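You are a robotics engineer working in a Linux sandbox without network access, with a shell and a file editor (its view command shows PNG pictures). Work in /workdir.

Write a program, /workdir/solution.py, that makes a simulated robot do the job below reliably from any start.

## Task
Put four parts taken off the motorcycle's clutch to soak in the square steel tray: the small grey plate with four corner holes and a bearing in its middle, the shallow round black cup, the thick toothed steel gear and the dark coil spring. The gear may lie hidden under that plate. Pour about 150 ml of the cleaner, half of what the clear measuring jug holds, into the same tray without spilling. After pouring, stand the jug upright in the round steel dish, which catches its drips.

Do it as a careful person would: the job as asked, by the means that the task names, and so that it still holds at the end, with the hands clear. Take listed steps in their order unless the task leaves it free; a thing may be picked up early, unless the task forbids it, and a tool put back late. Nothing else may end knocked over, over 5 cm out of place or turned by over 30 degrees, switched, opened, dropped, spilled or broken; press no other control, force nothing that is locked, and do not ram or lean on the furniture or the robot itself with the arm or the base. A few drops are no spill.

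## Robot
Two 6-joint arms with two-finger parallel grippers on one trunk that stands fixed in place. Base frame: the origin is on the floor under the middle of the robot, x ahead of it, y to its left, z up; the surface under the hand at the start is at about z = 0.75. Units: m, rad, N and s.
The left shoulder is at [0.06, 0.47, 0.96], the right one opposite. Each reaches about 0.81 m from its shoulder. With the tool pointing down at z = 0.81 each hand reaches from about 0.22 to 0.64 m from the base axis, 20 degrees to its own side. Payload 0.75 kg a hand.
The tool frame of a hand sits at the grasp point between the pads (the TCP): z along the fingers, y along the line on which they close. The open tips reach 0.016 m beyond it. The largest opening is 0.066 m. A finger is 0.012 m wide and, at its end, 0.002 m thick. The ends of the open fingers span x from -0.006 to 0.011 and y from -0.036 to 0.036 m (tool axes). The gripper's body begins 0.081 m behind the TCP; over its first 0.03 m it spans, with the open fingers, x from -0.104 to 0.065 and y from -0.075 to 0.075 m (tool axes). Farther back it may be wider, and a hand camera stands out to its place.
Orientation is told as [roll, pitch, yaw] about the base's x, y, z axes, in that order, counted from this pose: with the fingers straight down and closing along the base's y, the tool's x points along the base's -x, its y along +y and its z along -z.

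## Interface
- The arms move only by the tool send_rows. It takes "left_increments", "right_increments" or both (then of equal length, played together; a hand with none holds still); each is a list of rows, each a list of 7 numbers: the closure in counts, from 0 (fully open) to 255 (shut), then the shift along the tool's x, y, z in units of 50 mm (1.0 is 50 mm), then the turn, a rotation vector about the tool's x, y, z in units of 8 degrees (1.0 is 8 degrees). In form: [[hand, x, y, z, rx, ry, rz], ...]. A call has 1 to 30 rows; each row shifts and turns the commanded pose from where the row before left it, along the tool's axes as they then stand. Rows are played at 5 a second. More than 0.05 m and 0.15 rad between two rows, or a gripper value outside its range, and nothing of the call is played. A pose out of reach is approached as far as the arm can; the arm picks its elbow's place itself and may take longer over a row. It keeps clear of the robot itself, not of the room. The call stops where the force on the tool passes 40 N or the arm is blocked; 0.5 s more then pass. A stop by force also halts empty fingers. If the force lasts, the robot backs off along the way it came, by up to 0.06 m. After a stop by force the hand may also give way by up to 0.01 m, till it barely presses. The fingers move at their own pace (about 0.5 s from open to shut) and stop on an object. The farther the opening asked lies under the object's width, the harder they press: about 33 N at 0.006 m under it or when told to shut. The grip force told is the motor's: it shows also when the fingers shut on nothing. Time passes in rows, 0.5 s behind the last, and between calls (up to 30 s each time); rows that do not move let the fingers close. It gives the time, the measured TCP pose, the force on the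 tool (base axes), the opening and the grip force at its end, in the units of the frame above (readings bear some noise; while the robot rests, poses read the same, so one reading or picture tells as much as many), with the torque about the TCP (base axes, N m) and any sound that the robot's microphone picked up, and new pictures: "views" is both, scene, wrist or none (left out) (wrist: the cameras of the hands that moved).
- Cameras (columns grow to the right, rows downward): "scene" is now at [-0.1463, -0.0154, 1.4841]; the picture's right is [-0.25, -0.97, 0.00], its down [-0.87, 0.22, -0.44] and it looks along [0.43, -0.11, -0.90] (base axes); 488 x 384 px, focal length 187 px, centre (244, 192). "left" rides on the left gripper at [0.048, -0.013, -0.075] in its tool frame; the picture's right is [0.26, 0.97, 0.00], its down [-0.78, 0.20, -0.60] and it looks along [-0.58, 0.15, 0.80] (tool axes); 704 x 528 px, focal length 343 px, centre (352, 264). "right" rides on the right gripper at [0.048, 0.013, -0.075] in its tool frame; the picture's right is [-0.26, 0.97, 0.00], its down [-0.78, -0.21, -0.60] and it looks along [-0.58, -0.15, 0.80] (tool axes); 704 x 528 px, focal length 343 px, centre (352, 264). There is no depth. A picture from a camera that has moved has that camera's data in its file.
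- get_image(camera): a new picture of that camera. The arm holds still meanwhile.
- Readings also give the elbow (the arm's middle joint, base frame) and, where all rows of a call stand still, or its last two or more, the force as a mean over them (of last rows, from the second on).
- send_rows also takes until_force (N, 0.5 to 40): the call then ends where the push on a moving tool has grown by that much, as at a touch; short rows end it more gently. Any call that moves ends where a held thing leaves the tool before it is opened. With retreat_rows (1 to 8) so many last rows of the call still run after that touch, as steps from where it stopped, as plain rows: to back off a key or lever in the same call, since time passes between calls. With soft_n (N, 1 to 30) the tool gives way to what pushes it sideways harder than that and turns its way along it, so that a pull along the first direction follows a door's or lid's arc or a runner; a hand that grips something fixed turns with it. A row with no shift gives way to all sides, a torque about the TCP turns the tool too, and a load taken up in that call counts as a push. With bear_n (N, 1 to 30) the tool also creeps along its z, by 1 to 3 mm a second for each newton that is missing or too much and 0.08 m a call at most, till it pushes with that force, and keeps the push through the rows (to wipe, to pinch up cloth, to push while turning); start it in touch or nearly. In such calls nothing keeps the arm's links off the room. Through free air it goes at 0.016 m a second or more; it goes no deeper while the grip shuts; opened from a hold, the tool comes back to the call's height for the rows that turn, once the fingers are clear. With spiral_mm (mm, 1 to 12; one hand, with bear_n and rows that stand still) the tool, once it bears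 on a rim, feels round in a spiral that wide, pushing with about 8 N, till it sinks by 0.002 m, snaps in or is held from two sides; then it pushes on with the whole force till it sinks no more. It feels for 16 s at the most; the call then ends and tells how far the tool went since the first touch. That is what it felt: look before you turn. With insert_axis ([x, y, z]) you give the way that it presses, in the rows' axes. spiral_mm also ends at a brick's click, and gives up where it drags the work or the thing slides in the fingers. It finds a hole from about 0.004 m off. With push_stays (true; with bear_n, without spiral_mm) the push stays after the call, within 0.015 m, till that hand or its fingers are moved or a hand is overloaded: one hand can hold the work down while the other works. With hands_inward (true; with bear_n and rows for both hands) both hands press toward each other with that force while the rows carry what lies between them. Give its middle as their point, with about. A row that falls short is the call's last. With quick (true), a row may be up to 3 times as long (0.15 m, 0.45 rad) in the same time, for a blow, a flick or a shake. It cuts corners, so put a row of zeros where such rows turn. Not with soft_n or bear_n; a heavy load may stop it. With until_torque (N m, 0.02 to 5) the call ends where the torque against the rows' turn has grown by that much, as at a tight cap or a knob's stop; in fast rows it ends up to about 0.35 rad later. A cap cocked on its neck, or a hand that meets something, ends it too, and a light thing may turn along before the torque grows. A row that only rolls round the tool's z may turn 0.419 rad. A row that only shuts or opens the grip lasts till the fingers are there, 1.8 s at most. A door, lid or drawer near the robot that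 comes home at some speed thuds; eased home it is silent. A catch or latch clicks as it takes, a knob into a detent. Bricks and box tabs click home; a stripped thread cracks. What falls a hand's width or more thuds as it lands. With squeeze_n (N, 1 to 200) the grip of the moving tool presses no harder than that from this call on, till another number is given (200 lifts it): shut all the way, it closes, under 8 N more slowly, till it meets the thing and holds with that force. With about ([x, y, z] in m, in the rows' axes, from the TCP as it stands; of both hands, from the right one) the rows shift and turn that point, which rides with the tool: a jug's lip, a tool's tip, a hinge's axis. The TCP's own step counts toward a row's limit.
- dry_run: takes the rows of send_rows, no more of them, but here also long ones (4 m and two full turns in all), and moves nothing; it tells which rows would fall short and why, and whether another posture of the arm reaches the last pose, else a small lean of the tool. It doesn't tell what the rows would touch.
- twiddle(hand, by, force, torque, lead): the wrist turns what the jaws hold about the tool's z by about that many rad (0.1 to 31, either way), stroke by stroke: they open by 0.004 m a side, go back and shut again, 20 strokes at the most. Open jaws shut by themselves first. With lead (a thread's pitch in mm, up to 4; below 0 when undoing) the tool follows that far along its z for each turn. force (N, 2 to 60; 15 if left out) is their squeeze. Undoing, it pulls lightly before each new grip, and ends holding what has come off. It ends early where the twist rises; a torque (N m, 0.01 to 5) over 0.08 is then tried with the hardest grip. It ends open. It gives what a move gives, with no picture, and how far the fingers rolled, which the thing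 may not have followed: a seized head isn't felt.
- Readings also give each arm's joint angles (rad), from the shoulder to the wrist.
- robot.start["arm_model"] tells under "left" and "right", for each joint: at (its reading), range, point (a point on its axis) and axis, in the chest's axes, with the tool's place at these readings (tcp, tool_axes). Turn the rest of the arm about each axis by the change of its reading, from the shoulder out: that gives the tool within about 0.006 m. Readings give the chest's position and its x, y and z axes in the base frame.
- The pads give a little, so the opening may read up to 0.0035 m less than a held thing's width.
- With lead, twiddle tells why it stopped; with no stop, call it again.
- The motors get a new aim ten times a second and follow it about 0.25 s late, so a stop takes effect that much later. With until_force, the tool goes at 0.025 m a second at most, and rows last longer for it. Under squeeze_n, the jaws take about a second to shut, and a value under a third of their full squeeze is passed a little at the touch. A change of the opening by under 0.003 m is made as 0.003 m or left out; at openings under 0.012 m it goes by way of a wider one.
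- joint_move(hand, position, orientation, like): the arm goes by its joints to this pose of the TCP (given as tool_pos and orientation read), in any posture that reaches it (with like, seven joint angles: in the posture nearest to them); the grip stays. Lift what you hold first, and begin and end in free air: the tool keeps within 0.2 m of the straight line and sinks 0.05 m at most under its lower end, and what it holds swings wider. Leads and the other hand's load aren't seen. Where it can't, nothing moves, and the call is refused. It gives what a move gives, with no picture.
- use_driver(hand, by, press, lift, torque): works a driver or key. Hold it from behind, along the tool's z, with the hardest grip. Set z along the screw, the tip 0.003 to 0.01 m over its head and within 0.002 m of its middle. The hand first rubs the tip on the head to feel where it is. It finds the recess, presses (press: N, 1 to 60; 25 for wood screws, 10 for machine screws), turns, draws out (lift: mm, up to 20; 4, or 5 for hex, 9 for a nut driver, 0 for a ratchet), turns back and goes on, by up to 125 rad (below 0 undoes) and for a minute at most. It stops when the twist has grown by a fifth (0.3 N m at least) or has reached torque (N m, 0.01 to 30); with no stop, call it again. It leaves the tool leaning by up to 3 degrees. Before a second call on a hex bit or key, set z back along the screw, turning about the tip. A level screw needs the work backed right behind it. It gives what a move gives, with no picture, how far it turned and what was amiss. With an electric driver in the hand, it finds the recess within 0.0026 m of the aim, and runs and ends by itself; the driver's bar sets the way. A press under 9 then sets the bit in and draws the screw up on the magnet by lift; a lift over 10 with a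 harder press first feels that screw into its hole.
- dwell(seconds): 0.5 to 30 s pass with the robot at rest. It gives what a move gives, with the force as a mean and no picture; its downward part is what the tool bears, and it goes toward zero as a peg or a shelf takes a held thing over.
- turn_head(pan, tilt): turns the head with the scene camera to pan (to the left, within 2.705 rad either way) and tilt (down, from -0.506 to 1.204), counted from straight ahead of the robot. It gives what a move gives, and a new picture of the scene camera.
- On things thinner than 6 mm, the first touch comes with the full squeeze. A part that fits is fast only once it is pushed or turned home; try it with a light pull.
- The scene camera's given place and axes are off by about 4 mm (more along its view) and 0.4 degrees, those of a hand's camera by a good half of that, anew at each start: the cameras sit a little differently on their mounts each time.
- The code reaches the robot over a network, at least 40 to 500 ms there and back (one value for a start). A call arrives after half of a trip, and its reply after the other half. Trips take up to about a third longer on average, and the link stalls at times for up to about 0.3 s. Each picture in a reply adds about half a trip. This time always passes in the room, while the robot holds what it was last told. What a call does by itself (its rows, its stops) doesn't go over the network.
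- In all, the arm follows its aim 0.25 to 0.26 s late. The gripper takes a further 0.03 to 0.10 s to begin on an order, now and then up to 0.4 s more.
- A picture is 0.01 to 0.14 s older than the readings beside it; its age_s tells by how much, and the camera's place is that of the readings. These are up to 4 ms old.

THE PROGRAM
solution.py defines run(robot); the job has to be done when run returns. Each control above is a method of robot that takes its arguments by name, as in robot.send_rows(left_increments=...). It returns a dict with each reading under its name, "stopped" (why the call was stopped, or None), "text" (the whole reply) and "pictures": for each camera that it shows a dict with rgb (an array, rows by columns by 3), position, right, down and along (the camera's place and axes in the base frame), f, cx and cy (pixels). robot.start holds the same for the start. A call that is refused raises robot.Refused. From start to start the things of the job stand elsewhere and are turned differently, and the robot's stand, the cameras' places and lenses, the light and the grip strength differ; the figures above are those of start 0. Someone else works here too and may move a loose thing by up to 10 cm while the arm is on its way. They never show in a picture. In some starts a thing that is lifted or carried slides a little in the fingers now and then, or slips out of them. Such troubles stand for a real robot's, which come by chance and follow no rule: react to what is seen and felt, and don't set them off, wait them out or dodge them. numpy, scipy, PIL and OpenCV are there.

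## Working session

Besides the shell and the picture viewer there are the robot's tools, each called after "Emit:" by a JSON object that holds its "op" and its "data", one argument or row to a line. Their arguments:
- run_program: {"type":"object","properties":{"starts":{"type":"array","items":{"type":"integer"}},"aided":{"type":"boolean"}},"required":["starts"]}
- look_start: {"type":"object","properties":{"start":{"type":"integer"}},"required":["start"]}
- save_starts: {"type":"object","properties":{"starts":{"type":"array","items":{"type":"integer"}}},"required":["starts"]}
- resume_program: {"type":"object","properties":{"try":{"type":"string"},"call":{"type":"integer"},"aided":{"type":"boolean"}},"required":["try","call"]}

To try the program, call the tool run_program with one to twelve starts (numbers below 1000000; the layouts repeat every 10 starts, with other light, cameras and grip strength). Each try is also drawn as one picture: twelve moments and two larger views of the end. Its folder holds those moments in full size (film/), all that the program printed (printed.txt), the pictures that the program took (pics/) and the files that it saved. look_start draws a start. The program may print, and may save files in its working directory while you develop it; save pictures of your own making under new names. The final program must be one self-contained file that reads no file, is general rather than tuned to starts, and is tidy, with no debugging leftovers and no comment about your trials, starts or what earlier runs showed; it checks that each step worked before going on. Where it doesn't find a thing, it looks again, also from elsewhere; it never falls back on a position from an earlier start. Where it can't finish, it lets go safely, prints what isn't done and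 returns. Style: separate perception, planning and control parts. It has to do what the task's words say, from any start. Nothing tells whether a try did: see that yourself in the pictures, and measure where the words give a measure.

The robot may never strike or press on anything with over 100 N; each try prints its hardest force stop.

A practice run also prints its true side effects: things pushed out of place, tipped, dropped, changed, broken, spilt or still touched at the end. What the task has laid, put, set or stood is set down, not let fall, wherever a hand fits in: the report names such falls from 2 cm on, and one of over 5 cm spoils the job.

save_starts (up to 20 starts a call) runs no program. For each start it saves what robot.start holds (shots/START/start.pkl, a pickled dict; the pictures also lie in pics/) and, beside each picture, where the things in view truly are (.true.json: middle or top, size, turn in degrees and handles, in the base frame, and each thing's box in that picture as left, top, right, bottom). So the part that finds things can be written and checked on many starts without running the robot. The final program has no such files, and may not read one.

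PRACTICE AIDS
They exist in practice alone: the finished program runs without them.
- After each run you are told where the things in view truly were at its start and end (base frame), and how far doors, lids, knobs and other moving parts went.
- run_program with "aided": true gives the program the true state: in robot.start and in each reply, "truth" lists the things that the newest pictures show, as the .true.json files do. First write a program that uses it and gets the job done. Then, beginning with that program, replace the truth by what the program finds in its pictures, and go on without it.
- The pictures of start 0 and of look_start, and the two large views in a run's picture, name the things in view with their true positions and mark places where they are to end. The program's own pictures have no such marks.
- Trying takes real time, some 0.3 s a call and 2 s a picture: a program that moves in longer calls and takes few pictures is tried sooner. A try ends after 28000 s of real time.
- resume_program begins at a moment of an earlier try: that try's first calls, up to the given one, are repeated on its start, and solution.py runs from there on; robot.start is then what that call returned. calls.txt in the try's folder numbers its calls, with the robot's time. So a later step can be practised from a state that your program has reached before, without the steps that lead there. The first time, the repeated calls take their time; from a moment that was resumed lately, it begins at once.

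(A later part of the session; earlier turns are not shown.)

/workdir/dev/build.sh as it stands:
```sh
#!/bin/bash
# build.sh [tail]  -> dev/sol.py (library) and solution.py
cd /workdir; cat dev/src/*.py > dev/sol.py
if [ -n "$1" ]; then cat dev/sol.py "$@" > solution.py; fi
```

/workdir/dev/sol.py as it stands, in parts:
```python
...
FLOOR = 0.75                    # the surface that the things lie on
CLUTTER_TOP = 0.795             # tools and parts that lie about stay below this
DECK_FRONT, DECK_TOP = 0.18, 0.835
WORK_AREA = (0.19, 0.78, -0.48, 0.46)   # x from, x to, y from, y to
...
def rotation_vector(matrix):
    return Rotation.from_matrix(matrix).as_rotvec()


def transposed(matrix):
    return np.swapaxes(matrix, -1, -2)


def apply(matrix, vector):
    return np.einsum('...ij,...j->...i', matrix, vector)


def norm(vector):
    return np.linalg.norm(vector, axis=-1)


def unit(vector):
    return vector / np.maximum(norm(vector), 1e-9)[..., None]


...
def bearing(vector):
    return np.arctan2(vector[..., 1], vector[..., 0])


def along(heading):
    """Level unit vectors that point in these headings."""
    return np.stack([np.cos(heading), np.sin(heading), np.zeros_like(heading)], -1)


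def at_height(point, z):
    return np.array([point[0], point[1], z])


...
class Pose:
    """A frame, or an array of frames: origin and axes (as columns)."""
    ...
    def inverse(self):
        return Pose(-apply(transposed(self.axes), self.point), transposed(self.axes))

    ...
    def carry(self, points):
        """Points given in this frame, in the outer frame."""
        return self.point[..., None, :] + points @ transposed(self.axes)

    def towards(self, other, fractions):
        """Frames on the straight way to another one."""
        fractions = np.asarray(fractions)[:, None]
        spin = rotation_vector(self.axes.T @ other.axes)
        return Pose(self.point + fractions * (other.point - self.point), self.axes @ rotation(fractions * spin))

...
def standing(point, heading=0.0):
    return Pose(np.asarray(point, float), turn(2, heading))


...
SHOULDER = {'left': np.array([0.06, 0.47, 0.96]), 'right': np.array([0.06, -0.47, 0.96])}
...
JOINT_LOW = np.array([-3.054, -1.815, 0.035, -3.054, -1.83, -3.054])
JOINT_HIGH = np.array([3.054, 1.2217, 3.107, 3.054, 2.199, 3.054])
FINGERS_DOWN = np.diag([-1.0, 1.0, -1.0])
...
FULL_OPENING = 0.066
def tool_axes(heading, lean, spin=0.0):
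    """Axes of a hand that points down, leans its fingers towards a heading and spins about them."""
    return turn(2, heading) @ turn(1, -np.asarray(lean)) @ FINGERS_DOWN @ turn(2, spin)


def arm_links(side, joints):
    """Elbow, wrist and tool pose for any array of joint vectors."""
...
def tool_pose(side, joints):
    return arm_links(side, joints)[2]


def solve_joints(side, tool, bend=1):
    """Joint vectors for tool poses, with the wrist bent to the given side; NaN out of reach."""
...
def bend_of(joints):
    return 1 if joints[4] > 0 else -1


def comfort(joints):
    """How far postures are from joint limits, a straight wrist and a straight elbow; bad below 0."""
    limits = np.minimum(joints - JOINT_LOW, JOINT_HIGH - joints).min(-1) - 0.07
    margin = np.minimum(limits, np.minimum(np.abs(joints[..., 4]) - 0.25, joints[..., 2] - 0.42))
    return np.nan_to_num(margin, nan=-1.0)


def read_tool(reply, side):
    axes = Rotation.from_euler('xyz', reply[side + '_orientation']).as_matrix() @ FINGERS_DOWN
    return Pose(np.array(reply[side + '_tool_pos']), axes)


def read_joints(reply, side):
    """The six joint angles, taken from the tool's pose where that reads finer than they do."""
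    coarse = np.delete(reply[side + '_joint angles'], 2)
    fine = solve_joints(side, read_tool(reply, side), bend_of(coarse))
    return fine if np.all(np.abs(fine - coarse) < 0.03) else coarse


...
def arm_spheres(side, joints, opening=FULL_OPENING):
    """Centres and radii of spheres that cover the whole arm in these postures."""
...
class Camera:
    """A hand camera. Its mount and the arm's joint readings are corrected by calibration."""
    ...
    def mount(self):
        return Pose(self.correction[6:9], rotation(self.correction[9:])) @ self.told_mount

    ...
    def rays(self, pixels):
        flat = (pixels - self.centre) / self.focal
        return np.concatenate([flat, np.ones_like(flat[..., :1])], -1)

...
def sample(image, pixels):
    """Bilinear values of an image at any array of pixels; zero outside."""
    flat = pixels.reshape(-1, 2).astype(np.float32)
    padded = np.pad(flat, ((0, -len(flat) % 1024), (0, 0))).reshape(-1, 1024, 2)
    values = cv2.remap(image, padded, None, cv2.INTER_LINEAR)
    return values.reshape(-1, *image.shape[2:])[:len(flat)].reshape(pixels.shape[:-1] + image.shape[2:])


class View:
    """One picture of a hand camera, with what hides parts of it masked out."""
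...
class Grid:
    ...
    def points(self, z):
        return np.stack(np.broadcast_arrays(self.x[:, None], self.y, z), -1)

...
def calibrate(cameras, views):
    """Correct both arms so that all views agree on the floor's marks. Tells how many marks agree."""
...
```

```bash
cd /workdir/dev/src
cat > 40_world.py <<'E'
# ======================================================================================
# Planning: free space, paths and viewpoints
# ======================================================================================

class Stuck(Exception):
    """A step of the job cannot be done."""


@dataclass(frozen=True)
class Prism:
    """An upright box with rounded corners in a thing's frame; hollow where it has a wall."""
    half: tuple
    corner: float
    bottom: float
    top: float
    x: float = 0.0
    wall: float = 0.0

    def distance(self, points):
        beyond = np.abs(points[..., :2] - [self.x, 0]) - self.half + self.corner
        level = norm(np.maximum(beyond, 0)) + np.minimum(beyond.max(-1), 0) - self.corner
        if self.wall:
            level = np.abs(level + self.wall / 2) - self.wall / 2
        upright = np.maximum(points[..., 2] - self.top, self.bottom - points[..., 2])
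        return np.hypot(np.maximum(level, 0), np.maximum(upright, 0)) + np.minimum(np.maximum(level, upright), 0)


def disc(radius, bottom, top, x=0.0):
    return Prism((radius, radius), radius, bottom, top, x)


SOLIDS = {
    'tray': [Prism((0.088, 0.088), 0.02, -0.1, 0.04, wall=0.008)],
    'dish': [disc(0.078, -0.1, 0.031)],
    'jug': [disc(0.053, 0, 0.05), disc(0.056, 0.05, 0.11), disc(0.06, 0.11, 0.145), disc(0.016, 0.125, 0.145, 0.055),
            Prism((0.006, 0.01), 0.003, 0.03, 0.13, -0.096), Prism((0.023, 0.01), 0.003, 0.121, 0.135, -0.078)],
    'plate': [Prism((0.0275, 0.0275), 0.008, 0, 0.005), disc(0.017, 0, 0.012)],
    'cup': [disc(0.028, 0, 0.015)],
    'gear': [disc(0.029, 0, 0.015)],
    'spring': [Prism((0.017, 0.009), 0.002, 0, 0.018)],
}
DECK = Prism((0.5, 1.0), 0.0, 0.0, DECK_TOP, DECK_FRONT - 0.5)
SURVEYED = Prism((1.0, 0.38), 0.0, -1.0, 2.0, WORK_AREA[1] - 1.0)
SURROUNDINGS_TOP = 0.93         # beside the surveyed strip, taller things may stand


class World:
    """What is known of the scene: the pose of each thing's foot, and where the arms are."""

    def __init__(self):
        self.things = {}
        self.postures = {}

    def distance(self, points, ground=FLOOR, without=()):
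        nearest = np.minimum(points[..., 2] - ground, DECK.distance(points))
        for name, pose in self.things.items():
            if name not in without:
                local = (points - pose.point) @ pose.axes
                for solid in SOLIDS[name]:
                    nearest = np.minimum(nearest, solid.distance(local))
        return nearest

    def other_arm(self, side):
        """A few spheres that cover the other arm."""
        other = 'right' if side == 'left' else 'left'
        centres, radii = arm_spheres(other, self.postures[other])
        keep = (radii > 0.02) | (np.arange(len(radii)) % 4 == 0)
        return centres[keep], np.maximum(radii[keep], 0.015)

    def clearance(self, side, joints, opening=FULL_OPENING, ground=FLOOR, without=()):
        """The arm's least distance from things and from the other arm, for each posture."""
        centres, radii = arm_spheres(side, joints, opening)
        return np.minimum((self.distance(centres, ground, without) - radii).min(-1), self._arm_gap(side, centres, radii))

    def headroom(self, side, joints):
        """The arm's height above whatever unknown thing may lie under it, for each posture."""
        centres, radii = arm_spheres(side, joints)
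        centres, radii = centres[..., :-7, :], radii[:-7]
        beside = np.clip((SURVEYED.distance(centres) + radii) / 0.04, 0, 1)
        return (centres[..., 2] - radii - CLUTTER_TOP - beside * (SURROUNDINGS_TOP - CLUTTER_TOP)).min(-1)

    def _arm_gap(self, side, centres, radii):
        others, sizes = self.other_arm(side)
        keep = (radii > 0.02) | (np.arange(len(radii)) % 4 == 0)
        gaps = norm(centres[..., keep, None, :] - others) - sizes - radii[keep, None]
        return gaps.min((-1, -2)) - 0.02


def joint_line(*postures):
    """A dense path through postures."""
    legs = [np.linspace(a, b, 2 + int(np.abs(b - a).dot([30, 30, 20, 8, 10, 6])))[1:]
            for a, b in zip(postures, postures[1:])]
    return np.concatenate(legs)


def tool_line(side, joints, *goals):
    """A dense path that takes the tool straight through poses, or None where the arm cannot."""
    legs, start = [], tool_pose(side, joints)
    for goal in goals:
        length = norm(goal.point - start.point) / 0.004 + norm(rotation_vector(start.axes.T @ goal.axes)) / 0.03
        legs.append(solve_joints(side, start.towards(goal, np.linspace(0, 1, 2 + int(length))[1:]), bend_of(joints)))
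        start = goal
    path = np.concatenate(legs)
    smooth = np.abs(np.diff(path, axis=0, prepend=[joints])).max() < 0.3
    return path if smooth and comfort(path).min() > -0.05 else None


def free_path(world, side, start, goal, opening=FULL_OPENING, without=()):
    """A short path between two postures that keeps well clear of everything, lifting the arm where needed."""
    def raised(joints, angle):
        return joints - [0, angle, 0, 0, 0, 0]

    def drawn_in(joints):
        return np.r_[joints[0], -0.1, 1.7, joints[3:]]

    lifts = (0.0, 0.1, 0.22, 0.4)
    routes = [(raised(start, a), raised(goal, b)) for a, b in sorted(itertools.product(lifts, lifts), key=sum)]
    routes += [(raised(start, a), drawn_in(start), drawn_in(goal), raised(goal, a)) for a in (0.0, 0.22)]
    best, best_shortfall = None, np.inf
    for route in routes:
        path = np.vstack([start, joint_line(start, *route, goal)])
        clear = world.clearance(side, path, opening, without=without)
        high = world.headroom(side, path)
        tips = tool_pose(side, path).point
        want_clear, want_high = [
            np.minimum(wish, np.minimum(value[0] + 0.3 * norm(tips - tips[0]), value[-1] + 0.3 * norm(tips - tips[-1])))
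            for value, wish in ((clear, 0.035), (high, 0.015))]
        shortfall = max((want_clear - clear).max(), (want_high - high).max())
        if shortfall < best_shortfall and clear.min() > min(0.004, clear[0] - 0.002):
            best, best_shortfall = path, shortfall
        if best_shortfall < 0.004:
            break
    if best is None:
        raise Stuck(f'no free path for the {side} arm')
    return best


def blocked_sight(eyes, target, centres, radii):
    """Whether spheres stand between each eye and the target."""
    sight = (target - eyes)[:, None]
    share = np.clip(((centres - eyes[:, None]) * sight).sum(-1) / (sight ** 2).sum(-1), 0, 1)
    return (norm(eyes[:, None] + share[..., None] * sight - centres) < radii + 0.02).any(1)


def viewpoints(world, camera, subject, count, distances, elevations, apart=0.35, seed=0):
    """Postures from which a camera sees the subject's points whole, near, and from different sides."""
    side, target = camera.side, subject.mean(0)
    start = world.postures[side]
    draw = np.random.default_rng(seed).uniform
    tries = 30000
    axes = tool_axes(bearing(target - SHOULDER[side]) + draw(-1.9, 1.9, tries), draw(-0.5, 1.5, tries), draw(-3.1, 3.1, tries))
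    pixels = np.c_[draw(0.3, 0.7, tries) * camera.width, draw(0.12, 0.8, tries) * camera.height]
    sight = apply(axes @ camera.mount.axes, unit(camera.rays(pixels)))
    distance, elevation = draw(*distances, tries), np.arcsin(-sight[:, 2])
    eyes = Pose(target - distance[:, None] * sight, axes @ camera.mount.axes)
    joints = solve_joints(side, eyes @ camera.mount.inverse(), bend_of(start))
    keep = np.flatnonzero((comfort(joints) > 0.05) & (elevation > elevations[0]) & (elevation < elevations[1]))
    seen = sample(camera.free.astype(np.float32), camera.pixels(eyes[keep].inverse().carry(subject))).mean(1)
    merit = 6 * seen - distance[keep] / distances[1] - 0.08 * np.abs(joints[keep] - start).max(1)
    order = np.argsort(-merit)[:500]
    keep, merit = keep[order], merit[order]
    if not len(keep):
        return []
    safe = (world.headroom(side, joints[keep]) > 0.02) & (world.clearance(side, joints[keep]) > 0.04)
    merit = np.where(safe, merit - 3 * blocked_sight(eyes.point[keep], target, *world.other_arm(side)), -np.inf)
    chosen = []
    while len(chosen) < count and np.isfinite(merit.max()):
        best = keep[np.argmax(merit)]
        chosen.append(joints[best])
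        angle = np.arccos(np.clip(sight[keep] @ sight[best], -1, 1))
        merit = merit - 2 * np.maximum(0, 1 - angle / apart) - 0.05 * np.abs(joints[keep] - joints[best]).max(1)
        merit[keep == best] = -np.inf
    return chosen


E
cat > 60_arm.py <<'E'
# ======================================================================================
# Control: one arm
# ======================================================================================

PARKED = np.array([0.35, -0.3, 1.75, 0.0, 1.5, 0.0])
ROW_SHIFT, ROW_TURN, ROWS_A_CALL = 0.05, np.radians(8), 30      # units of a row, and the longest call
FAST, STEADY, SLOW = 1.0, 0.4, 0.12                             # paces, as shares of the longest row


class Stopped(Exception):
    """A move ended early."""


class Dropped(Stopped):
    """What the hand held has left it."""


def grip_counts(opening):
    return int(np.clip(round((FULL_OPENING - opening) / 0.00026), 0, 255))


class Arm:
    """Moves one arm along joint paths, making up for the friction in its joints."""

    STILL = np.array([0.6, 0.6, 1.0, 2.5, 2.0, 3.0]) * 1e-3     # joint errors too small to act on

    def __init__(self, robot, side, world):
        self.robot, self.side, self.world = robot, side, world
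        self.camera = Camera(side, robot.start)
        self.grip = 0
        self.extra_lag = {1: np.zeros(6), -1: np.zeros(6)}      # learned, for each way a joint can move
        self._take(robot.start)
        self._aim_at_reading()

    @property
    def joints(self):
        return self.joints_read + self.camera.joint_offsets

    @property
    def tool(self):
        return tool_pose(self.side, self.joints)

    def _take(self, reply):
        self.reply = reply
        self.joints_read = read_joints(reply, self.side)
        self.width = reply[self.side + '_width']
        self.world.postures[self.side] = self.joints

    def _aim_at_reading(self):
        self.aim, self.aim_pose = self.joints_read, read_tool(self.reply, self.side)

    def _usual_lag(self, joints, way):
        """By how much each joint rests off its aim after moving this way."""
        reach = norm((arm_links(self.side, joints)[1] - SHOULDER[self.side])[:2])
        if way > 0:
            return np.array([-3, -21 + 30 * reach, -11, -5, -4, -7]) * 1e-3
        return np.array([2, 3 + 62 * reach, 4, 6, 6, 5]) * 1e-3

    def _aims_for(self, path):
        """Joint aims that make the arm run along the path, and the way each joint moves last."""
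        aims, reached, ways = [self.aim], self.joints_read, np.zeros(6)
        for goal in path - self.camera.joint_offsets:
            aim = aims[-1]
            for way in (1, -1):
                moving = way * (goal - reached) > self.STILL
                aim = np.where(moving, goal - self._usual_lag(goal, way) - self.extra_lag[way], aim)
                reached, ways = np.where(moving, goal, reached), np.where(moving, way, ways)
            aims.append(np.clip(aim, JOINT_LOW + 0.005, JOINT_HIGH - 0.005))
        return np.array(aims), ways

    def _paced(self, aims, pace):
        """The aims spaced out as rows, in runs of one call each that start and end gently."""
        poses = tool_pose(self.side, aims)
        turns = norm(rotation_vector(transposed(poses.axes[:-1]) @ poses.axes[1:]))
        steps = np.max([norm(np.diff(poses.point, axis=0)) / 0.045, turns / 0.135, np.abs(np.diff(aims, axis=0)).max(1) / 0.25], 0)
        way = np.r_[0, np.cumsum(steps + 1e-9)]
        rows = int(np.ceil(way[-1] / pace * 1.3)) + 1
        calls = int(np.ceil(rows / ROWS_A_CALL))
        rows = int(np.ceil(rows / calls))
        speed = np.minimum(1, np.minimum(np.arange(rows) + 0.5, rows - 0.5 - np.arange(rows)) / (0.2 * rows))
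        for call in range(calls):
            marks = (call + np.cumsum(speed) / speed.sum()) * way[-1] / calls
            yield np.stack([np.interp(marks, way, joint) for joint in aims.T], 1)

    def _send(self, rows, **options):
        reply = self.robot.send_rows(**{self.side + '_increments': rows}, **options)
        self._take(reply)
        trouble = reply['stopped'] or next((key for key in reply if 'out of reach' in key), None)
        if trouble:
            self._aim_at_reading()
            raise (Dropped if 'left the tool' in trouble else Stopped)(trouble)

    def follow(self, path, pace=FAST, touching=False):
        """Run along a path. Where the hand may touch something, its lag is not learned from."""
        aims, ways = self._aims_for(np.atleast_2d(path))
        for run in self._paced(aims, pace):
            rows = []
            for aim in run:
                pose = tool_pose(self.side, aim)
                step = self.aim_pose.inverse() @ pose
                rows.append([self.grip, *(step.point / ROW_SHIFT).tolist(), *(rotation_vector(step.axes) / ROW_TURN).tolist()])
                self.aim, self.aim_pose = aim, pose
            self._send(rows)
        if not touching:
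            for way in (1, -1):
                lag = self.joints_read - self.aim - self._usual_lag(self.joints_read, way)
                self.extra_lag[way] = np.where(ways == way, np.clip(lag, -0.04, 0.04), self.extra_lag[way])

    def settle(self, joints, tolerance=0.0012):
        """Work off what is left of the error at a posture."""
        for _ in range(4):
            if norm(self.tool.point - tool_pose(self.side, joints).point) < tolerance:
                break
            self.follow(joints, STEADY)

    def travel(self, goal, pace=FAST, without=()):
        """Go to a posture through free air."""
        if bend_of(goal) != bend_of(self.joints):
            self.rebend(bend_of(goal))
        self.follow(free_path(self.world, self.side, self.joints, goal, self.width, without), pace)

    def glide(self, *goals, pace=STEADY, touching=False):
        """Take the tool straight through poses. Gives the posture of the last one."""
        path = tool_line(self.side, self.joints, *goals)
        if path is None:
            raise Stuck(f'the {self.side} arm cannot reach along a straight line')
        self.follow(path, pace, touching)
        return path[-1]

    def park(self):
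        self.travel(PARKED * [1, 1, 1, 1, bend_of(self.joints), 1] if bend_of(self.joints) > 0 else self._parked(-1))

    @staticmethod
    def _parked(bend):
        return PARKED if bend > 0 else np.array([0.35, -0.1, 1.9, 0.0, -0.4, 0.0])

    def rebend(self, bend):
        """Bend the wrist to its other side, high above everything."""
        self.travel(self._parked(-bend))
        self.jump(self._parked(bend))

    def jump(self, joints):
        """Let the robot move the joints itself; the aim is then known exactly."""
        pose = tool_pose(self.side, joints)
        angles = Rotation.from_matrix(pose.axes @ FINGERS_DOWN).as_euler('xyz')
        reply = self.robot.joint_move(hand=self.side, position=pose.point.tolist(), orientation=angles.tolist(),
                                      like=np.insert(joints, 2, 0).tolist())
        self._take(reply)
        self.aim, self.aim_pose = joints, pose
        if reply['stopped']:
            self._aim_at_reading()
            raise Stopped(reply['stopped'])

    def set_grip(self, opening, **options):
        self.grip = grip_counts(opening)
        self._send([[self.grip, 0, 0, 0, 0, 0, 0]] * 3, **options)

    def look(self):
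        picture = self.robot.get_image(camera=self.side)['pictures'][self.side]
        return View(self.camera, picture, bend_of(self.joints), self.world.other_arm(self.side))


E
cat > ../devlog.py <<'E'
import pickle,time
np.set_printoptions(suppress=True,precision=4,linewidth=200)
class Spy:
    def __init__(s,robot): s.r=robot;s.start=robot.start;s.Refused=robot.Refused;s.n=0;s.truth={};s.note(robot.start)
    def note(s,r):
        for t in r.get('truth') or []: s.truth[t['name']]=t
        s.seen=[t['name'] for t in r.get('truth') or []]
    def __getattr__(s,name):
        def f(**kw):
            r=getattr(s.r,name)(**kw);s.n+=1;s.note(r);s.last=r
            return r
        return f
NAMES={'plate':'clutch lifter plate','tray':'steel soaking tray','cup':'oil spinner cup','gear':'primary drive gear','spring':'used clutch spring','jug':'measuring jug','dish':'steel bolt dish'}
def true_pose(T,k):
    t=T[NAMES[k]];c=np.array(t['centre']);c[2]=t['foot_top_z'][0];a=np.radians(t['yaw'])
    if k=='jug': return standing(c-.0155*along(np.array(a)),a+np.pi)
    if k=='plate': return standing(c,a+np.pi/4)
    if k=='spring': return standing(at_height(c,t['centre'][2]-.009),a+np.pi/2)
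    return standing(c,a)
SHOTS=[]
_look=Arm.look
def look(s):
    v=_look(s);SHOTS.append(dict(side=s.side,pic=s.robot.last['pictures'][s.side],bend=bend_of(s.joints),hiding=s.world.other_arm(s.side),truth=dict(s.robot.truth),n=s.robot.n,tag=getattr(s.world,'tag',''),postures=dict(s.world.postures),things=dict((k,(p.point,p.axes)) for k,p in s.world.things.items())));return v
Arm.look=look
def dump(robot,arms):
    pickle.dump(dict(start=robot.start,shots=SHOTS,corr={a.side:a.camera.correction for a in arms}),open('data.pkl','wb'))
E
cat > ../x1.py <<'E'
SURVEY=np.array([[0.57,0.0,1.92,0.06,1.5,0.09],[0.12,0.43,1.31,0.76,1.77,0.75],[0.82,0.26,1.58,0.72,0.57,2.21],[1.24,0.8,0.65,-0.27,1.89,-0.45],[1.11,0.57,1.21,-0.73,1.7,-1.86],[1.46,0.35,1.35,-0.88,1.22,-2.79],[1.26,0.05,1.79,-0.83,0.71,-1.84]])
def ring(c,r,zs):
    a=np.linspace(0,6.28,12,endpoint=False);return np.concatenate([at_height(c,z)+r*along(a) for z in zs])
def run(robot):
    robot=Spy(robot);W=World();A={h:Arm(robot,h,W) for h in SHOULDER};L,R=A['left'],A['right']
    try:
        robot.turn_head(pan=0.,tilt=.9)
        for a in A.values(): a.jump(PARKED);print(a.joints-a.aim)
        V=[];W.tag='survey'
        for a in A.values():
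            for q in SURVEY:
                a.travel(q);V.append(a.look());print(a.side,((a.joints-q)*1e3).round(),(a.extra_lag[1]*1e3).round(),(a.extra_lag[-1]*1e3).round())
            a.park()
        t=time.time();print('support',calibrate([L.camera,R.camera],V),time.time()-t)
        for a in A.values(): c=a.camera.correction;print(np.degrees(c[:6]).round(2),(c[6:9]*1e3).round(1),np.degrees(c[9:]).round(2))
        robot.get_image(camera='scene')
        for k in NAMES:
            if NAMES[k] in robot.truth: W.things[k]=true_pose(robot.truth,k)
        def close(a,k,pts,n,d,e):
            W.tag=k
            for q in viewpoints(W,a.camera,pts,n,d,e):
                a.travel(q);v=a.look();print(k,a.side,(v.pose.point-pts.mean(0)).round(2),'err',((a.tool.point-tool_pose(a.side,q).point)*1e3).round(1))
        T=W.things
        close(L,'plate',ring(T['plate'].point,.06,[.77]),3,(.15,.3),(.8,1.6))
        close(L,'spring',ring(T['spring'].point,.04,[.76]),2,(.15,.3),(.8,1.6))
        close(L,'tray',ring(T['tray'].point,.11,[.79]),2,(.2,.4),(.8,1.6))
        close(L,'jug',ring(T['jug'].point,.065,[.75,.895]),3,(.2,.4),(.25,.7))
        L.park()
        close(R,'jug',ring(T['jug'].point-T['jug'].axes[:,0]*.02,.085,[.78,.895]),3,(.2,.35),(.6,1.6))
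        close(R,'dish',ring(T['dish'].point,.09,[.78]),2,(.2,.35),(.8,1.6))
        print(robot.n,R.reply['time_s'])
    finally: dump(robot,A.values())
E
cd /workdir; dev/build.sh dev/devlog.py dev/x1.py; python -c "
import sys;sys.path.insert(0,'dev')
from sol import *
for b in (1,-1): q=Arm._parked(b);c,r=arm_spheres('left',q);print(tool_pose('left',q),(c[:-7,2]-r[:-7]).min())"
```

```text
Pose(point=array([0.34573879, 0.3656972 , 1.10402434]), axes=array([[-0.92218426,  0.34289781,  0.17887784],
       [ 0.33662353,  0.93937271, -0.06529551],
       [-0.19042265,  0.        , -0.9817022 ]])) 1.0873945817466293
Pose(point=array([0.54715536, 0.29217441, 1.23028412]), axes=array([[ 0.1596625 ,  0.34289781,  0.92570459],
       [-0.05828136,  0.93937271, -0.33790855],
       [-0.98544973,  0.        ,  0.16996714]])) 1.1516947891698346
```

Emit:
{"op": "run_program", "data": {
  "starts": [1],
  "aided": true
}}

```text
start 1: the program ran to its end; ended at 163 s after 69 calls; force stops 0; side effects: none; picture: runs/010_start1/film.png
truly, at the start (base frame, m): clutch lifter plate middle [0.632, 0.116, 0.774], turned -112.0 degrees; steel soaking tray middle [0.365, 0.188, 0.77], turned 167.0 degrees; oil spinner cup middle [0.585, 0.094, 0.76], turned -90.0 degrees; primary drive gear middle [0.639, 0.129, 0.76], turned -90.0 degrees; used clutch spring middle [0.572, 0.25, 0.759], turned -90.0 degrees; measuring jug middle [0.389, -0.05, 0.822], turned -90.0 degrees; steel bolt dish middle [0.548, -0.2, 0.766], turned -83.0 degrees; wire brush middle [0.265, -0.22, 0.77], turned 88.0 degrees; blue plastic scraper middle [0.374, -0.194, 0.761], turned 85.0 degrees; small washer middle [0.683, -0.175, 0.751], turned -90.0 degrees; black side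 panel middle [0.653, 0.101, 0.762], turned -90.0 degrees
truly, at the end (base frame, m): clutch lifter plate middle [0.632, 0.116, 0.774], turned -112.0 degrees; steel soaking tray middle [0.365, 0.188, 0.77], turned 167.0 degrees; oil spinner cup middle [0.585, 0.094, 0.76], turned -90.0 degrees; primary drive gear middle [0.639, 0.129, 0.76], turned -90.0 degrees; used clutch spring middle [0.572, 0.25, 0.759], turned -90.0 degrees; measuring jug middle [0.389, -0.05, 0.822], turned -90.0 degrees; steel bolt dish middle [0.548, -0.2, 0.766], turned -83.0 degrees; blue plastic scraper middle [0.374, -0.194, 0.761], turned 85.0 degrees; wire brush middle [0.265, -0.22, 0.77], turned 88.0 degrees; new friction plate middle [0.515, -0.448, 0.76], turned -57.0 degrees; new friction plate middle [0.515, -0.447, 0.757], turned -68.0 degrees; new friction plate middle [0.515, -0.446, 0.754], turned -79.0 degrees; new friction plate middle [0.515, -0.445, 0.751], turned -90.0 degrees; oily grey rag middle [0.29, -0.5, 0.758], its own corners [[0.351, -0.423, 0.751], [0.385, -0.512, 0.751], [0.261, -0.606, 0.751], [0.201, -0.489, 0.749]], 72% lying open; small washer middle [0.683, -0.175, 0.751], turned -90.0 degrees; low round stool middle [0.566, 0.603, 0.833], turned -90.0 degrees
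[ 0.0065  0.0305 -0.0055  0.0005  0.0096  0.0093]
[ 0.0062  0.0279 -0.0028 -0.0036 -0.0025  0.0093]
left [-6. 13.  5.  2. -1.  1.] [-6. 13.  5.  2.  0.  1.] [ 0.  0.  0.  0. -1.  0.]
left [ 3.  1.  2. -8.  2.  5.] [-6. 14.  5. -6.  2.  6.] [ 3.  0.  2.  0. -1.  0.]
left [ 7.  9. 11. -7. -3. -7.] [ 1. 14. 16. -6.  2. -1.] [ 3.  9.  2. -8. -4.  0.]
left [ 0. -5. 10.  4. -5.  3.] [ 1. 10. 16. -6. -3. -1.] [ 3.  9. 12. -4. -4.  3.]
left [-3.  5. -9.  7.  2.  3.] [ 1. 10.  7. -6. -3. -1.] [ 0. 14. 12.  2. -2.  5.]
left [-0.  2.  1. -3.  3.  2.] [ 1. 10.  8. -6. -3. -1.] [ 0. 17. 12. -1.  1.  8.]
left [ 3. -2.  2.  7. -1. 15.] [ 1. 10. 10.  1. -3. 14.] [ 3. 15. 12. -1. -0.  8.]
right [-1.  3. 11. -0.  5.  1.] [-1.  3. 11. -0.  6.  1.] [0. 0. 0. 0. 0. 0.]
right [ 2.  7. 10. -6. -8.  6.] [-1. 10. 11. -6. -2.  7.] [ 2.  0. 10.  0.  0.  0.]
right [  4.  17. -11. -24.   4.  17.] [ 3. 10.  1. -6. -2. 24.] [  2.  16.  10. -25.   4.   0.]
right [-3. -4. 10. 23. -4.  0.] [ 0.  6.  1. -6. -7. 24.] [ 2. 16. 20. -2.  4.  0.]
right [-1. -4.  5.  6. -4.  3.] [ 0.  6.  5. -6. -7. 24.] [ 1. 13. 20.  4.  0.  4.]
right [-1. -1.  5. -1.  1. -7.] [-0.  6. 10. -6. -7. 24.] [ 1. 11. 20.  3.  2. -4.]
right [ -4.  -2.   0.  17.  -9. -30.] [-0.  6. 10. 13. -7. -6.] [-3. 10. 20.  3. -7. -4.]
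support 6 4.623781442642212
[-0.82  0.18 -0.43  1.21  1.34  2.24] [ 4.  -1.9 -2.1] [-0.39 -0.25 -0.04]
[-1.51 -0.28  0.25  4.98 -1.04 -0.42] [ 0.5  2.  -0.2] [ 0.01 -0.16 -0.01]
plate left [-0.03  0.01  0.18] err [ 0.5  0.3 -1.7]
plate left [-0.1  -0.01  0.17] err [ 1.2  0.4 -0.8]
plate left [-0.07  0.1   0.16] err [-0.6  1.6 -7.6]
spring left [-0.07  0.02  0.14] err [0.1 0.8 0.8]
spring left [-0.   -0.04  0.16] err [ 0.1 -0.1 -0.2]
tray left [ 0.2  -0.02  0.22] err [ 1.2 -0.5  2.1]
tray left [ 0.03 -0.13  0.32] err [-0.   1.2 -0. ]
jug left [-0.2  -0.02  0.13] err [-2.8  1.   0.4]
jug left [-0.15  0.15  0.1 ] err [ 2.5 -3.7  0.4]
jug left [-0.19  0.08  0.17] err [1.7 2.5 0.3]
jug right [-0.2   0.03  0.15] err [-0.4 -2.6 -3.1]
jug right [-0.18 -0.13  0.18] err [ 1.1  0.1 -1.1]
jug right [-0.01 -0.14  0.24] err [-1.3 -0.6 -1.3]
dish right [-0.06 -0.13  0.24] err [ 0.4  0.4 -0.1]
dish right [-0.16 -0.12  0.21] err [-1.2 -0.8 -0.2]
69 161.9
```

Emit:
{"op": "run_program", "data": {
  "starts": [0,2,3,4,5,6,7,8,9,12,15],
  "aided": true
}}

```text
start 0: the program ran to its end; ended at 147 s after 69 calls; force stops 0; side effects: none; picture: runs/011_start0/film.png
truly, at the start (base frame, m): clutch lifter plate middle [0.632, 0.066, 0.774], turned -112.0 degrees; steel soaking tray middle [0.343, 0.172, 0.77], turned -124.0 degrees; oil spinner cup middle [0.585, 0.044, 0.76], turned -90.0 degrees; primary drive gear middle [0.639, 0.079, 0.76], turned -90.0 degrees; used clutch spring middle [0.572, 0.2, 0.759], turned -90.0 degrees; measuring jug middle [0.389, -0.1, 0.822], turned -90.0 degrees; steel bolt dish middle [0.562, -0.216, 0.766], turned -173.0 degrees; wire brush middle [0.265, -0.27, 0.77], turned 88.0 degrees; blue plastic scraper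 middle [0.374, -0.244, 0.761], turned 85.0 degrees; black side panel middle [0.653, 0.051, 0.762], turned -90.0 degrees; clutch flange bolt middle [0.667, 0.034, 0.757], turned 75.0 degrees; socket extension bar middle [0.644, 0.252, 0.763], turned -90.0 degrees; small washer middle [0.683, -0.225, 0.751], turned -90.0 degrees; clutch flange bolt middle [0.683, 0.045, 0.757], turned 64.0 degrees
truly, at the end (base frame, m): clutch lifter plate middle [0.632, 0.066, 0.774], turned -112.0 degrees; steel soaking tray middle [0.343, 0.172, 0.77], turned -124.0 degrees; oil spinner cup middle [0.585, 0.044, 0.76], turned -90.0 degrees; primary drive gear middle [0.639, 0.079, 0.76], turned -90.0 degrees; used clutch spring middle [0.572, 0.2, 0.759], turned -90.0 degrees; measuring jug middle [0.389, -0.1, 0.822], turned -90.0 degrees; steel bolt dish middle [0.562, -0.216, 0.766], turned -173.0 degrees; small washer middle [0.683, -0.225, 0.751], turned -90.0 degrees; new friction plate middle [0.515, -0.498, 0.76], turned -57.0 degrees; new friction plate middle [0.515, -0.497, 0.757], turned -68.0 degrees; new friction plate middle [0.515, -0.496, 0.754], turned -79.0 degrees; new friction plate middle [0.515, -0.495, 0.751], turned -90.0 degrees; blue plastic scraper middle [0.374, -0.244, 0.761], turned 85.0 degrees; muddy exhaust silencer middle [0.865, -0.479, 0.818], turned -83.0 degrees; wire brush middle [0.265, -0.27, 0.77], turned 88.0 degrees; low round stool middle [0.566, 0.553, 0.833], turned -90.0 degrees
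[ 0.0035  0.0283 -0.004  -0.0007  0.0053  0.0044]
[ 0.0072  0.0266 -0.0032 -0.0014 -0.0018  0.0081]
left [ 1. 11.  8.  2. -3.  4.] [ 1. 11.  8.  2.  0.  4.] [ 0.  0.  0.  0. -4.  0.]
left [ 0. -1.  8. -6.  3. -2.] [ 1. 10.  8. -4.  3.  3.] [ 0.  0.  8.  0. -4.  0.]
left [  2.  11.  -0. -16.   6.  12.] [ 3. 10.  7. -4.  3. 14.] [  0.  11.   8. -17.   1.   0.]
left [-2.  1.  2. 15. -6.  0.] [ 1. 11.  7. -4. -3. 14.] [ 0. 11.  9. -2.  1.  0.]
left [ 2. -0.  5.  1. -8.  3.] [ 1. 11. 12. -4. -3. 14.] [ 2. 11.  9. -2. -6.  3.]
left [ 1.  2. -3. -1.  2. -2.] [ 2. 11.  9. -4. -3. 14.] [ 2. 13.  9. -2. -4.  2.]
left [-1. -2.  1. 11.  2. -7.] [ 2. 11. 10.  7. -3.  7.] [ 1. 11.  9. -2. -3.  2.]
right [ 0.  9.  6. -1.  5.  4.] [ 0.  9.  6. -1.  0.  4.] [0. 0. 0. 0. 0. 0.]
right [ 3. -0. 11. -6.  0. -0.] [ 0.  9.  6. -6.  0.  3.] [ 3.  0. 11.  0.  0.  0.]
right [-2. 10.  5. -9.  5. -1.] [-2.  9. 11. -6.  0.  2.] [  3.  10.  11. -10.   5.   0.]
right [ 2.  3. -7.  9.  2. -1.] [ 0. 12. 11. -6.  2.  2.] [ 3. 10.  4. -1.  5. -1.]
right [-2.  2. -5.  4. -6. -2.] [ 0. 12.  6. -6.  2.  2.] [ 1. 12.  4.  3. -1. -3.]
right [ 4. -2.  6. -2.  3.  8.] [ 4. 12. 12. -6.  2.  2.] [ 1. 10.  4.  1.  2.  5.]
right [ 1. -2.  0. 12. -7. -4.] [ 4. 12. 12.  7.  2. -1.] [ 2.  8.  4.  1. -4.  5.]
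support 7 8.940819025039673
[-0.04  0.05  0.04  0.49 -0.1  -0.76] [-1.7  0.3  2.3] [-0.05 -0.19  0.01]
[-0.1   0.09 -0.04 -0.34  0.82 -0.38] [ 4.2  1.8 -2.8] [ 0.23 -0.2  -0.01]
plate left [-0.03  0.01  0.18] err [ 0.3  0.6 -3.1]
plate left [-0.1   0.    0.17] err [-0.4  0.8 -1. ]
plate left [-0.06  0.1   0.16] err [-1.1 -0.7 -5.8]
spring left [-0.03  0.01  0.17] err [ 1.1 -1.3  2.3]
spring left [-0.02 -0.06  0.16] err [0.7 1.5 0.1]
tray left [ 0.19 -0.03  0.22] err [-1.2  2.1 -1.5]
tray left [ 0.02 -0.13  0.31] err [-1.4  1.8 -2.5]
jug left [-0.2  -0.01  0.13] err [-0.6 -3.3  6.5]
jug left [-0.14  0.16  0.1 ] err [ 0.1 -1.8  1.7]
jug left [-0.19  0.08  0.15] err [ 0.8  1.  -5. ]
jug right [-0.2   0.05  0.16] err [-0.7 -0.4  1. ]
jug right [-0.19 -0.11  0.18] err [ 0.2  0.9 -0.9]
jug right [-0.02 -0.14  0.24] err [-1.1 -0.7 -2.2]
dish right [-0.12 -0.12  0.18] err [ 3.7 -0.1 -0.6]
dish right [ 0.01 -0.11  0.25] err [-3.5 -4.3 -0.9]
69 146.1

start 2: the program ran to its end; ended at 150 s after 69 calls; force stops 0; side effects: none; picture: runs/011_start2/film.png
truly, at the start (base frame, m): clutch lifter plate middle [0.582, 0.066, 0.774], turned -112.0 degrees; steel soaking tray middle [0.312, 0.25, 0.77], turned -4.0 degrees; oil spinner cup middle [0.535, 0.044, 0.76], turned -90.0 degrees; primary drive gear middle [0.589, 0.079, 0.76], turned -90.0 degrees; used clutch spring middle [0.522, 0.2, 0.759], turned -90.0 degrees; measuring jug middle [0.288, -0.021, 0.822], turned 101.0 degrees; steel bolt dish middle [0.513, -0.224, 0.766], turned 91.0 degrees; wire brush middle [0.215, -0.27, 0.77], turned 88.0 degrees; blue plastic scraper middle [0.324, -0.244, 0.761], turned 85.0 degrees; socket extension bar middle [0.594, 0.252, 0.763], turned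 -90.0 degrees; small nut middle [0.554, 0.393, 0.752], turned -80.0 degrees; low round stool middle [0.516, 0.553, 0.833], turned -90.0 degrees; steel socket middle [0.631, 0.122, 0.764], turned -163.0 degrees; short steel bar middle [0.656, 0.206, 0.755], turned -90.0 degrees; black side panel middle [0.603, 0.051, 0.762], turned -90.0 degrees; clutch flange bolt middle [0.636, 0.071, 0.758], turned 56.0 degrees
truly, at the end (base frame, m): clutch lifter plate middle [0.582, 0.066, 0.774], turned -112.0 degrees; steel soaking tray middle [0.312, 0.25, 0.77], turned -4.0 degrees; oil spinner cup middle [0.535, 0.044, 0.76], turned -90.0 degrees; primary drive gear middle [0.589, 0.079, 0.76], turned -90.0 degrees; used clutch spring middle [0.522, 0.2, 0.759], turned -90.0 degrees; measuring jug middle [0.288, -0.021, 0.822], turned 101.0 degrees; steel bolt dish middle [0.513, -0.224, 0.766], turned 91.0 degrees; blue plastic scraper middle [0.324, -0.244, 0.761], turned 85.0 degrees; wire brush middle [0.215, -0.27, 0.77], turned 88.0 degrees; small washer middle [0.633, -0.225, 0.751], turned -90.0 degrees; black side panel middle [0.603, 0.051, 0.762], turned -90.0 degrees; new friction plate middle [0.465, -0.498, 0.76], turned -57.0 degrees; new friction plate middle [0.465, -0.497, 0.757], turned -68.0 degrees; new friction plate middle [0.465, -0.496, 0.754], turned -79.0 degrees; new friction plate middle [0.465, -0.495, 0.751], turned -90.0 degrees; low round stool middle [0.516, 0.553, 0.833], turned -90.0 degrees
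[ 0.0072  0.0268 -0.0035 -0.0033  0.0064  0.0083]
[ 0.0041  0.0309 -0.007  -0.001   0.0087  0.0061]
left [-2.  8. 13.  2. -4. -0.] [-2.  8. 13.  2.  0. -0.] [ 0.  0.  0.  0. -5.  0.]
left [ 2.  5.  6. -5. -0.  6.] [-2. 13. 13. -3. -0.  6.] [ 2.  0.  6.  0. -5.  0.]
left [  3.  13.  -4. -15.   6.   5.] [ 2. 13. 10. -3. -0. 11.] [  2.  13.   6. -15.   1.   0.]
left [-2. -5.  8. 12. -5. -0.] [ 0.  8. 10. -3. -5. 11.] [ 2. 13. 14. -3.  1. -0.]
left [-1. -3. -5.  3. -2. -1.] [ 0.  8.  5. -3. -5. 11.] [ 1. 10. 14.  0. -1. -1.]
left [ 1. -5. 12.  1.  1.  1.] [ 1.  8. 17. -3. -5. 11.] [ 1.  5. 14.  1. -1. -1.]
left [ -0.   6. -12.  16.   7. -20.] [ 1.  8.  5. 14. -5. -9.] [ 1. 11. 14.  1.  7. -1.]
right [ 3.  8. 10.  2. -8.  6.] [ 3.  8. 10.  2.  0.  6.] [ 0.  0.  0.  0. -8.  0.]
right [ 1.  3. 11. -5. -1. -5.] [ 3. 11. 10. -3. -1.  0.] [ 1.  0. 11.  0. -8.  0.]
right [-6. 13. -0. -3. 15. -2.] [-3. 11. 10. -3. -1. -2.] [ 1. 12. 11. -3.  7.  0.]
right [ 4.  2. -6. -0.  4.  2.] [ 1. 13. 10. -3.  4. -2.] [ 1. 12.  4. -4.  7.  2.]
right [ -2.  -3.   1.   3. -13.   3.] [ 1. 13. 11. -3.  4. -2.] [-1. 10.  4. -1. -6.  5.]
right [-2. -3.  7. -0.  1. -5.] [-1. 13. 19. -3.  4. -2.] [-1.  7.  4. -1. -6.  1.]
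right [  0.   5. -10.  11.   6.   3.] [-1. 13.  9. 10.  4.  1.] [-1. 12.  4. -1.  0.  1.]
support 7 10.85025954246521
[-0.47  0.27 -0.55  2.21 -2.08 -1.88] [-2.1  1.5  3.4] [0.08 0.16 0.03]
[-0.16 -0.06 -0.05 -0.71 -1.13  0.33] [ 1.2 -0.5  0.5] [ 0.03 -0.14  0.01]
plate left [-0.03  0.01  0.18] err [ 2.   2.7 -4.2]
plate left [-0.1  -0.03  0.15] err [-0.5  0.4 -0. ]
plate left [-0.06  0.1   0.16] err [-2.4  0.8 -7.3]
spring left [-0.03  0.02  0.17] err [1.1 0.4 2. ]
spring left [ 0.   -0.03  0.15] err [-1.2  0.9 -0.3]
tray left [ 0.2  -0.01  0.22] err [-0.8  1.5  0. ]
tray left [ 0.11 -0.14  0.29] err [ 1.2 -1.5  1. ]
jug left [-0.2  -0.01  0.15] err [ 0.8 -1.3 -1. ]
jug left [0.13 0.18 0.15] err [ 0.9 -0.   2.3]
jug left [-0.18  0.11  0.17] err [-0.6  1.1 -0.8]
jug right [-0.21 -0.01  0.16] err [-1.2  0.2  1.5]
jug right [-0.15 -0.16  0.18] err [ 0.1 -2.5 -3.1]
jug right [ 0.02 -0.14  0.24] err [ 0.5 -0.6 -0.7]
dish right [-0.03  0.    0.27] err [ 0.3 -0.2  0.1]
dish right [-0.19  0.02  0.2 ] err [-1.8 -1.2 -0.5]
69 149.7

start 3: the program ran to its end; ended at 130 s after 69 calls; force stops 0; side effects: none; picture: runs/011_start3/film.png
truly, at the start (base frame, m): clutch lifter plate middle [0.632, 0.066, 0.774], turned -112.0 degrees; steel soaking tray middle [0.34, 0.181, 0.77], turned -103.0 degrees; oil spinner cup middle [0.585, 0.044, 0.76], turned -90.0 degrees; primary drive gear middle [0.639, 0.079, 0.76], turned -90.0 degrees; used clutch spring middle [0.572, 0.2, 0.759], turned -90.0 degrees; measuring jug middle [0.389, -0.1, 0.822], turned -90.0 degrees; steel bolt dish middle [0.54, -0.17, 0.766], turned -90.0 degrees; wire brush middle [0.265, -0.27, 0.77], turned 88.0 degrees; blue plastic scraper middle [0.374, -0.244, 0.761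], turned 85.0 degrees
truly, at the end (base frame, m): clutch lifter plate middle [0.632, 0.066, 0.774], turned -112.0 degrees; steel soaking tray middle [0.34, 0.181, 0.77], turned -103.0 degrees; oil spinner cup middle [0.585, 0.044, 0.76], turned -90.0 degrees; primary drive gear middle [0.639, 0.079, 0.76], turned -90.0 degrees; used clutch spring middle [0.572, 0.2, 0.759], turned -90.0 degrees; measuring jug middle [0.389, -0.1, 0.822], turned -90.0 degrees; steel bolt dish middle [0.54, -0.17, 0.766], turned -90.0 degrees; blue plastic scraper middle [0.374, -0.244, 0.761], turned 85.0 degrees; wire brush middle [0.265, -0.27, 0.77], turned 88.0 degrees; new friction plate middle [0.515, -0.498, 0.76], turned -57.0 degrees; new friction plate middle [0.515, -0.497, 0.757], turned -68.0 degrees; new friction plate middle [0.515, -0.496, 0.754], turned -79.0 degrees; new friction plate middle [0.515, -0.495, 0.751], turned -90.0 degrees; small washer middle [0.683, -0.225, 0.751], turned -90.0 degrees; oily grey rag middle [0.29, -0.55, 0.758], its own corners [[0.351, -0.473, 0.751], [0.385, -0.562, 0.751], [0.261, -0.656, 0.751], [0.201, -0.539, 0.749]], 72% lying open; low round stool middle [0.566, 0.553, 0.833], turned -90.0 degrees
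[ 0.0019  0.0246 -0.0001  0.0012  0.0011  0.0048]
[ 0.0022  0.0284 -0.0037 -0.0005  0.0079  0.0032]
left [-2.  9.  8. -1.  3.  2.] [-2.  9.  8. -1.  0.  2.] [0. 0. 0. 0. 0. 0.]
left [-0.  1.  7. -3.  5.  5.] [-2.  9.  8. -4.  5.  7.] [-0.  0.  7.  0.  0.  0.]
left [-2.  7.  8. -4.  5. -8.] [-4.  9. 15. -4.  5. -2.] [-0.  7.  7. -4.  5.  0.]
left [ 4.  1.  2.  3. -4.  4.] [ 0. 10. 15. -4.  1. -2.] [-0.  7.  9. -2.  5.  4.]
left [-0.  3. -7.  2. -9. -6.] [ 0. 10.  9. -4.  1. -2.] [-1. 10.  9.  0. -3. -2.]
left [-4. -1. -1.  5.  1. -4.] [-4. 10.  8. -4.  1. -2.] [-1.  9.  9.  5. -2. -6.]
left [ 3.  3. -0. 12.  6.  3.] [-4. 10.  7.  9.  1.  1.] [ 2. 12.  9.  5.  3. -6.]
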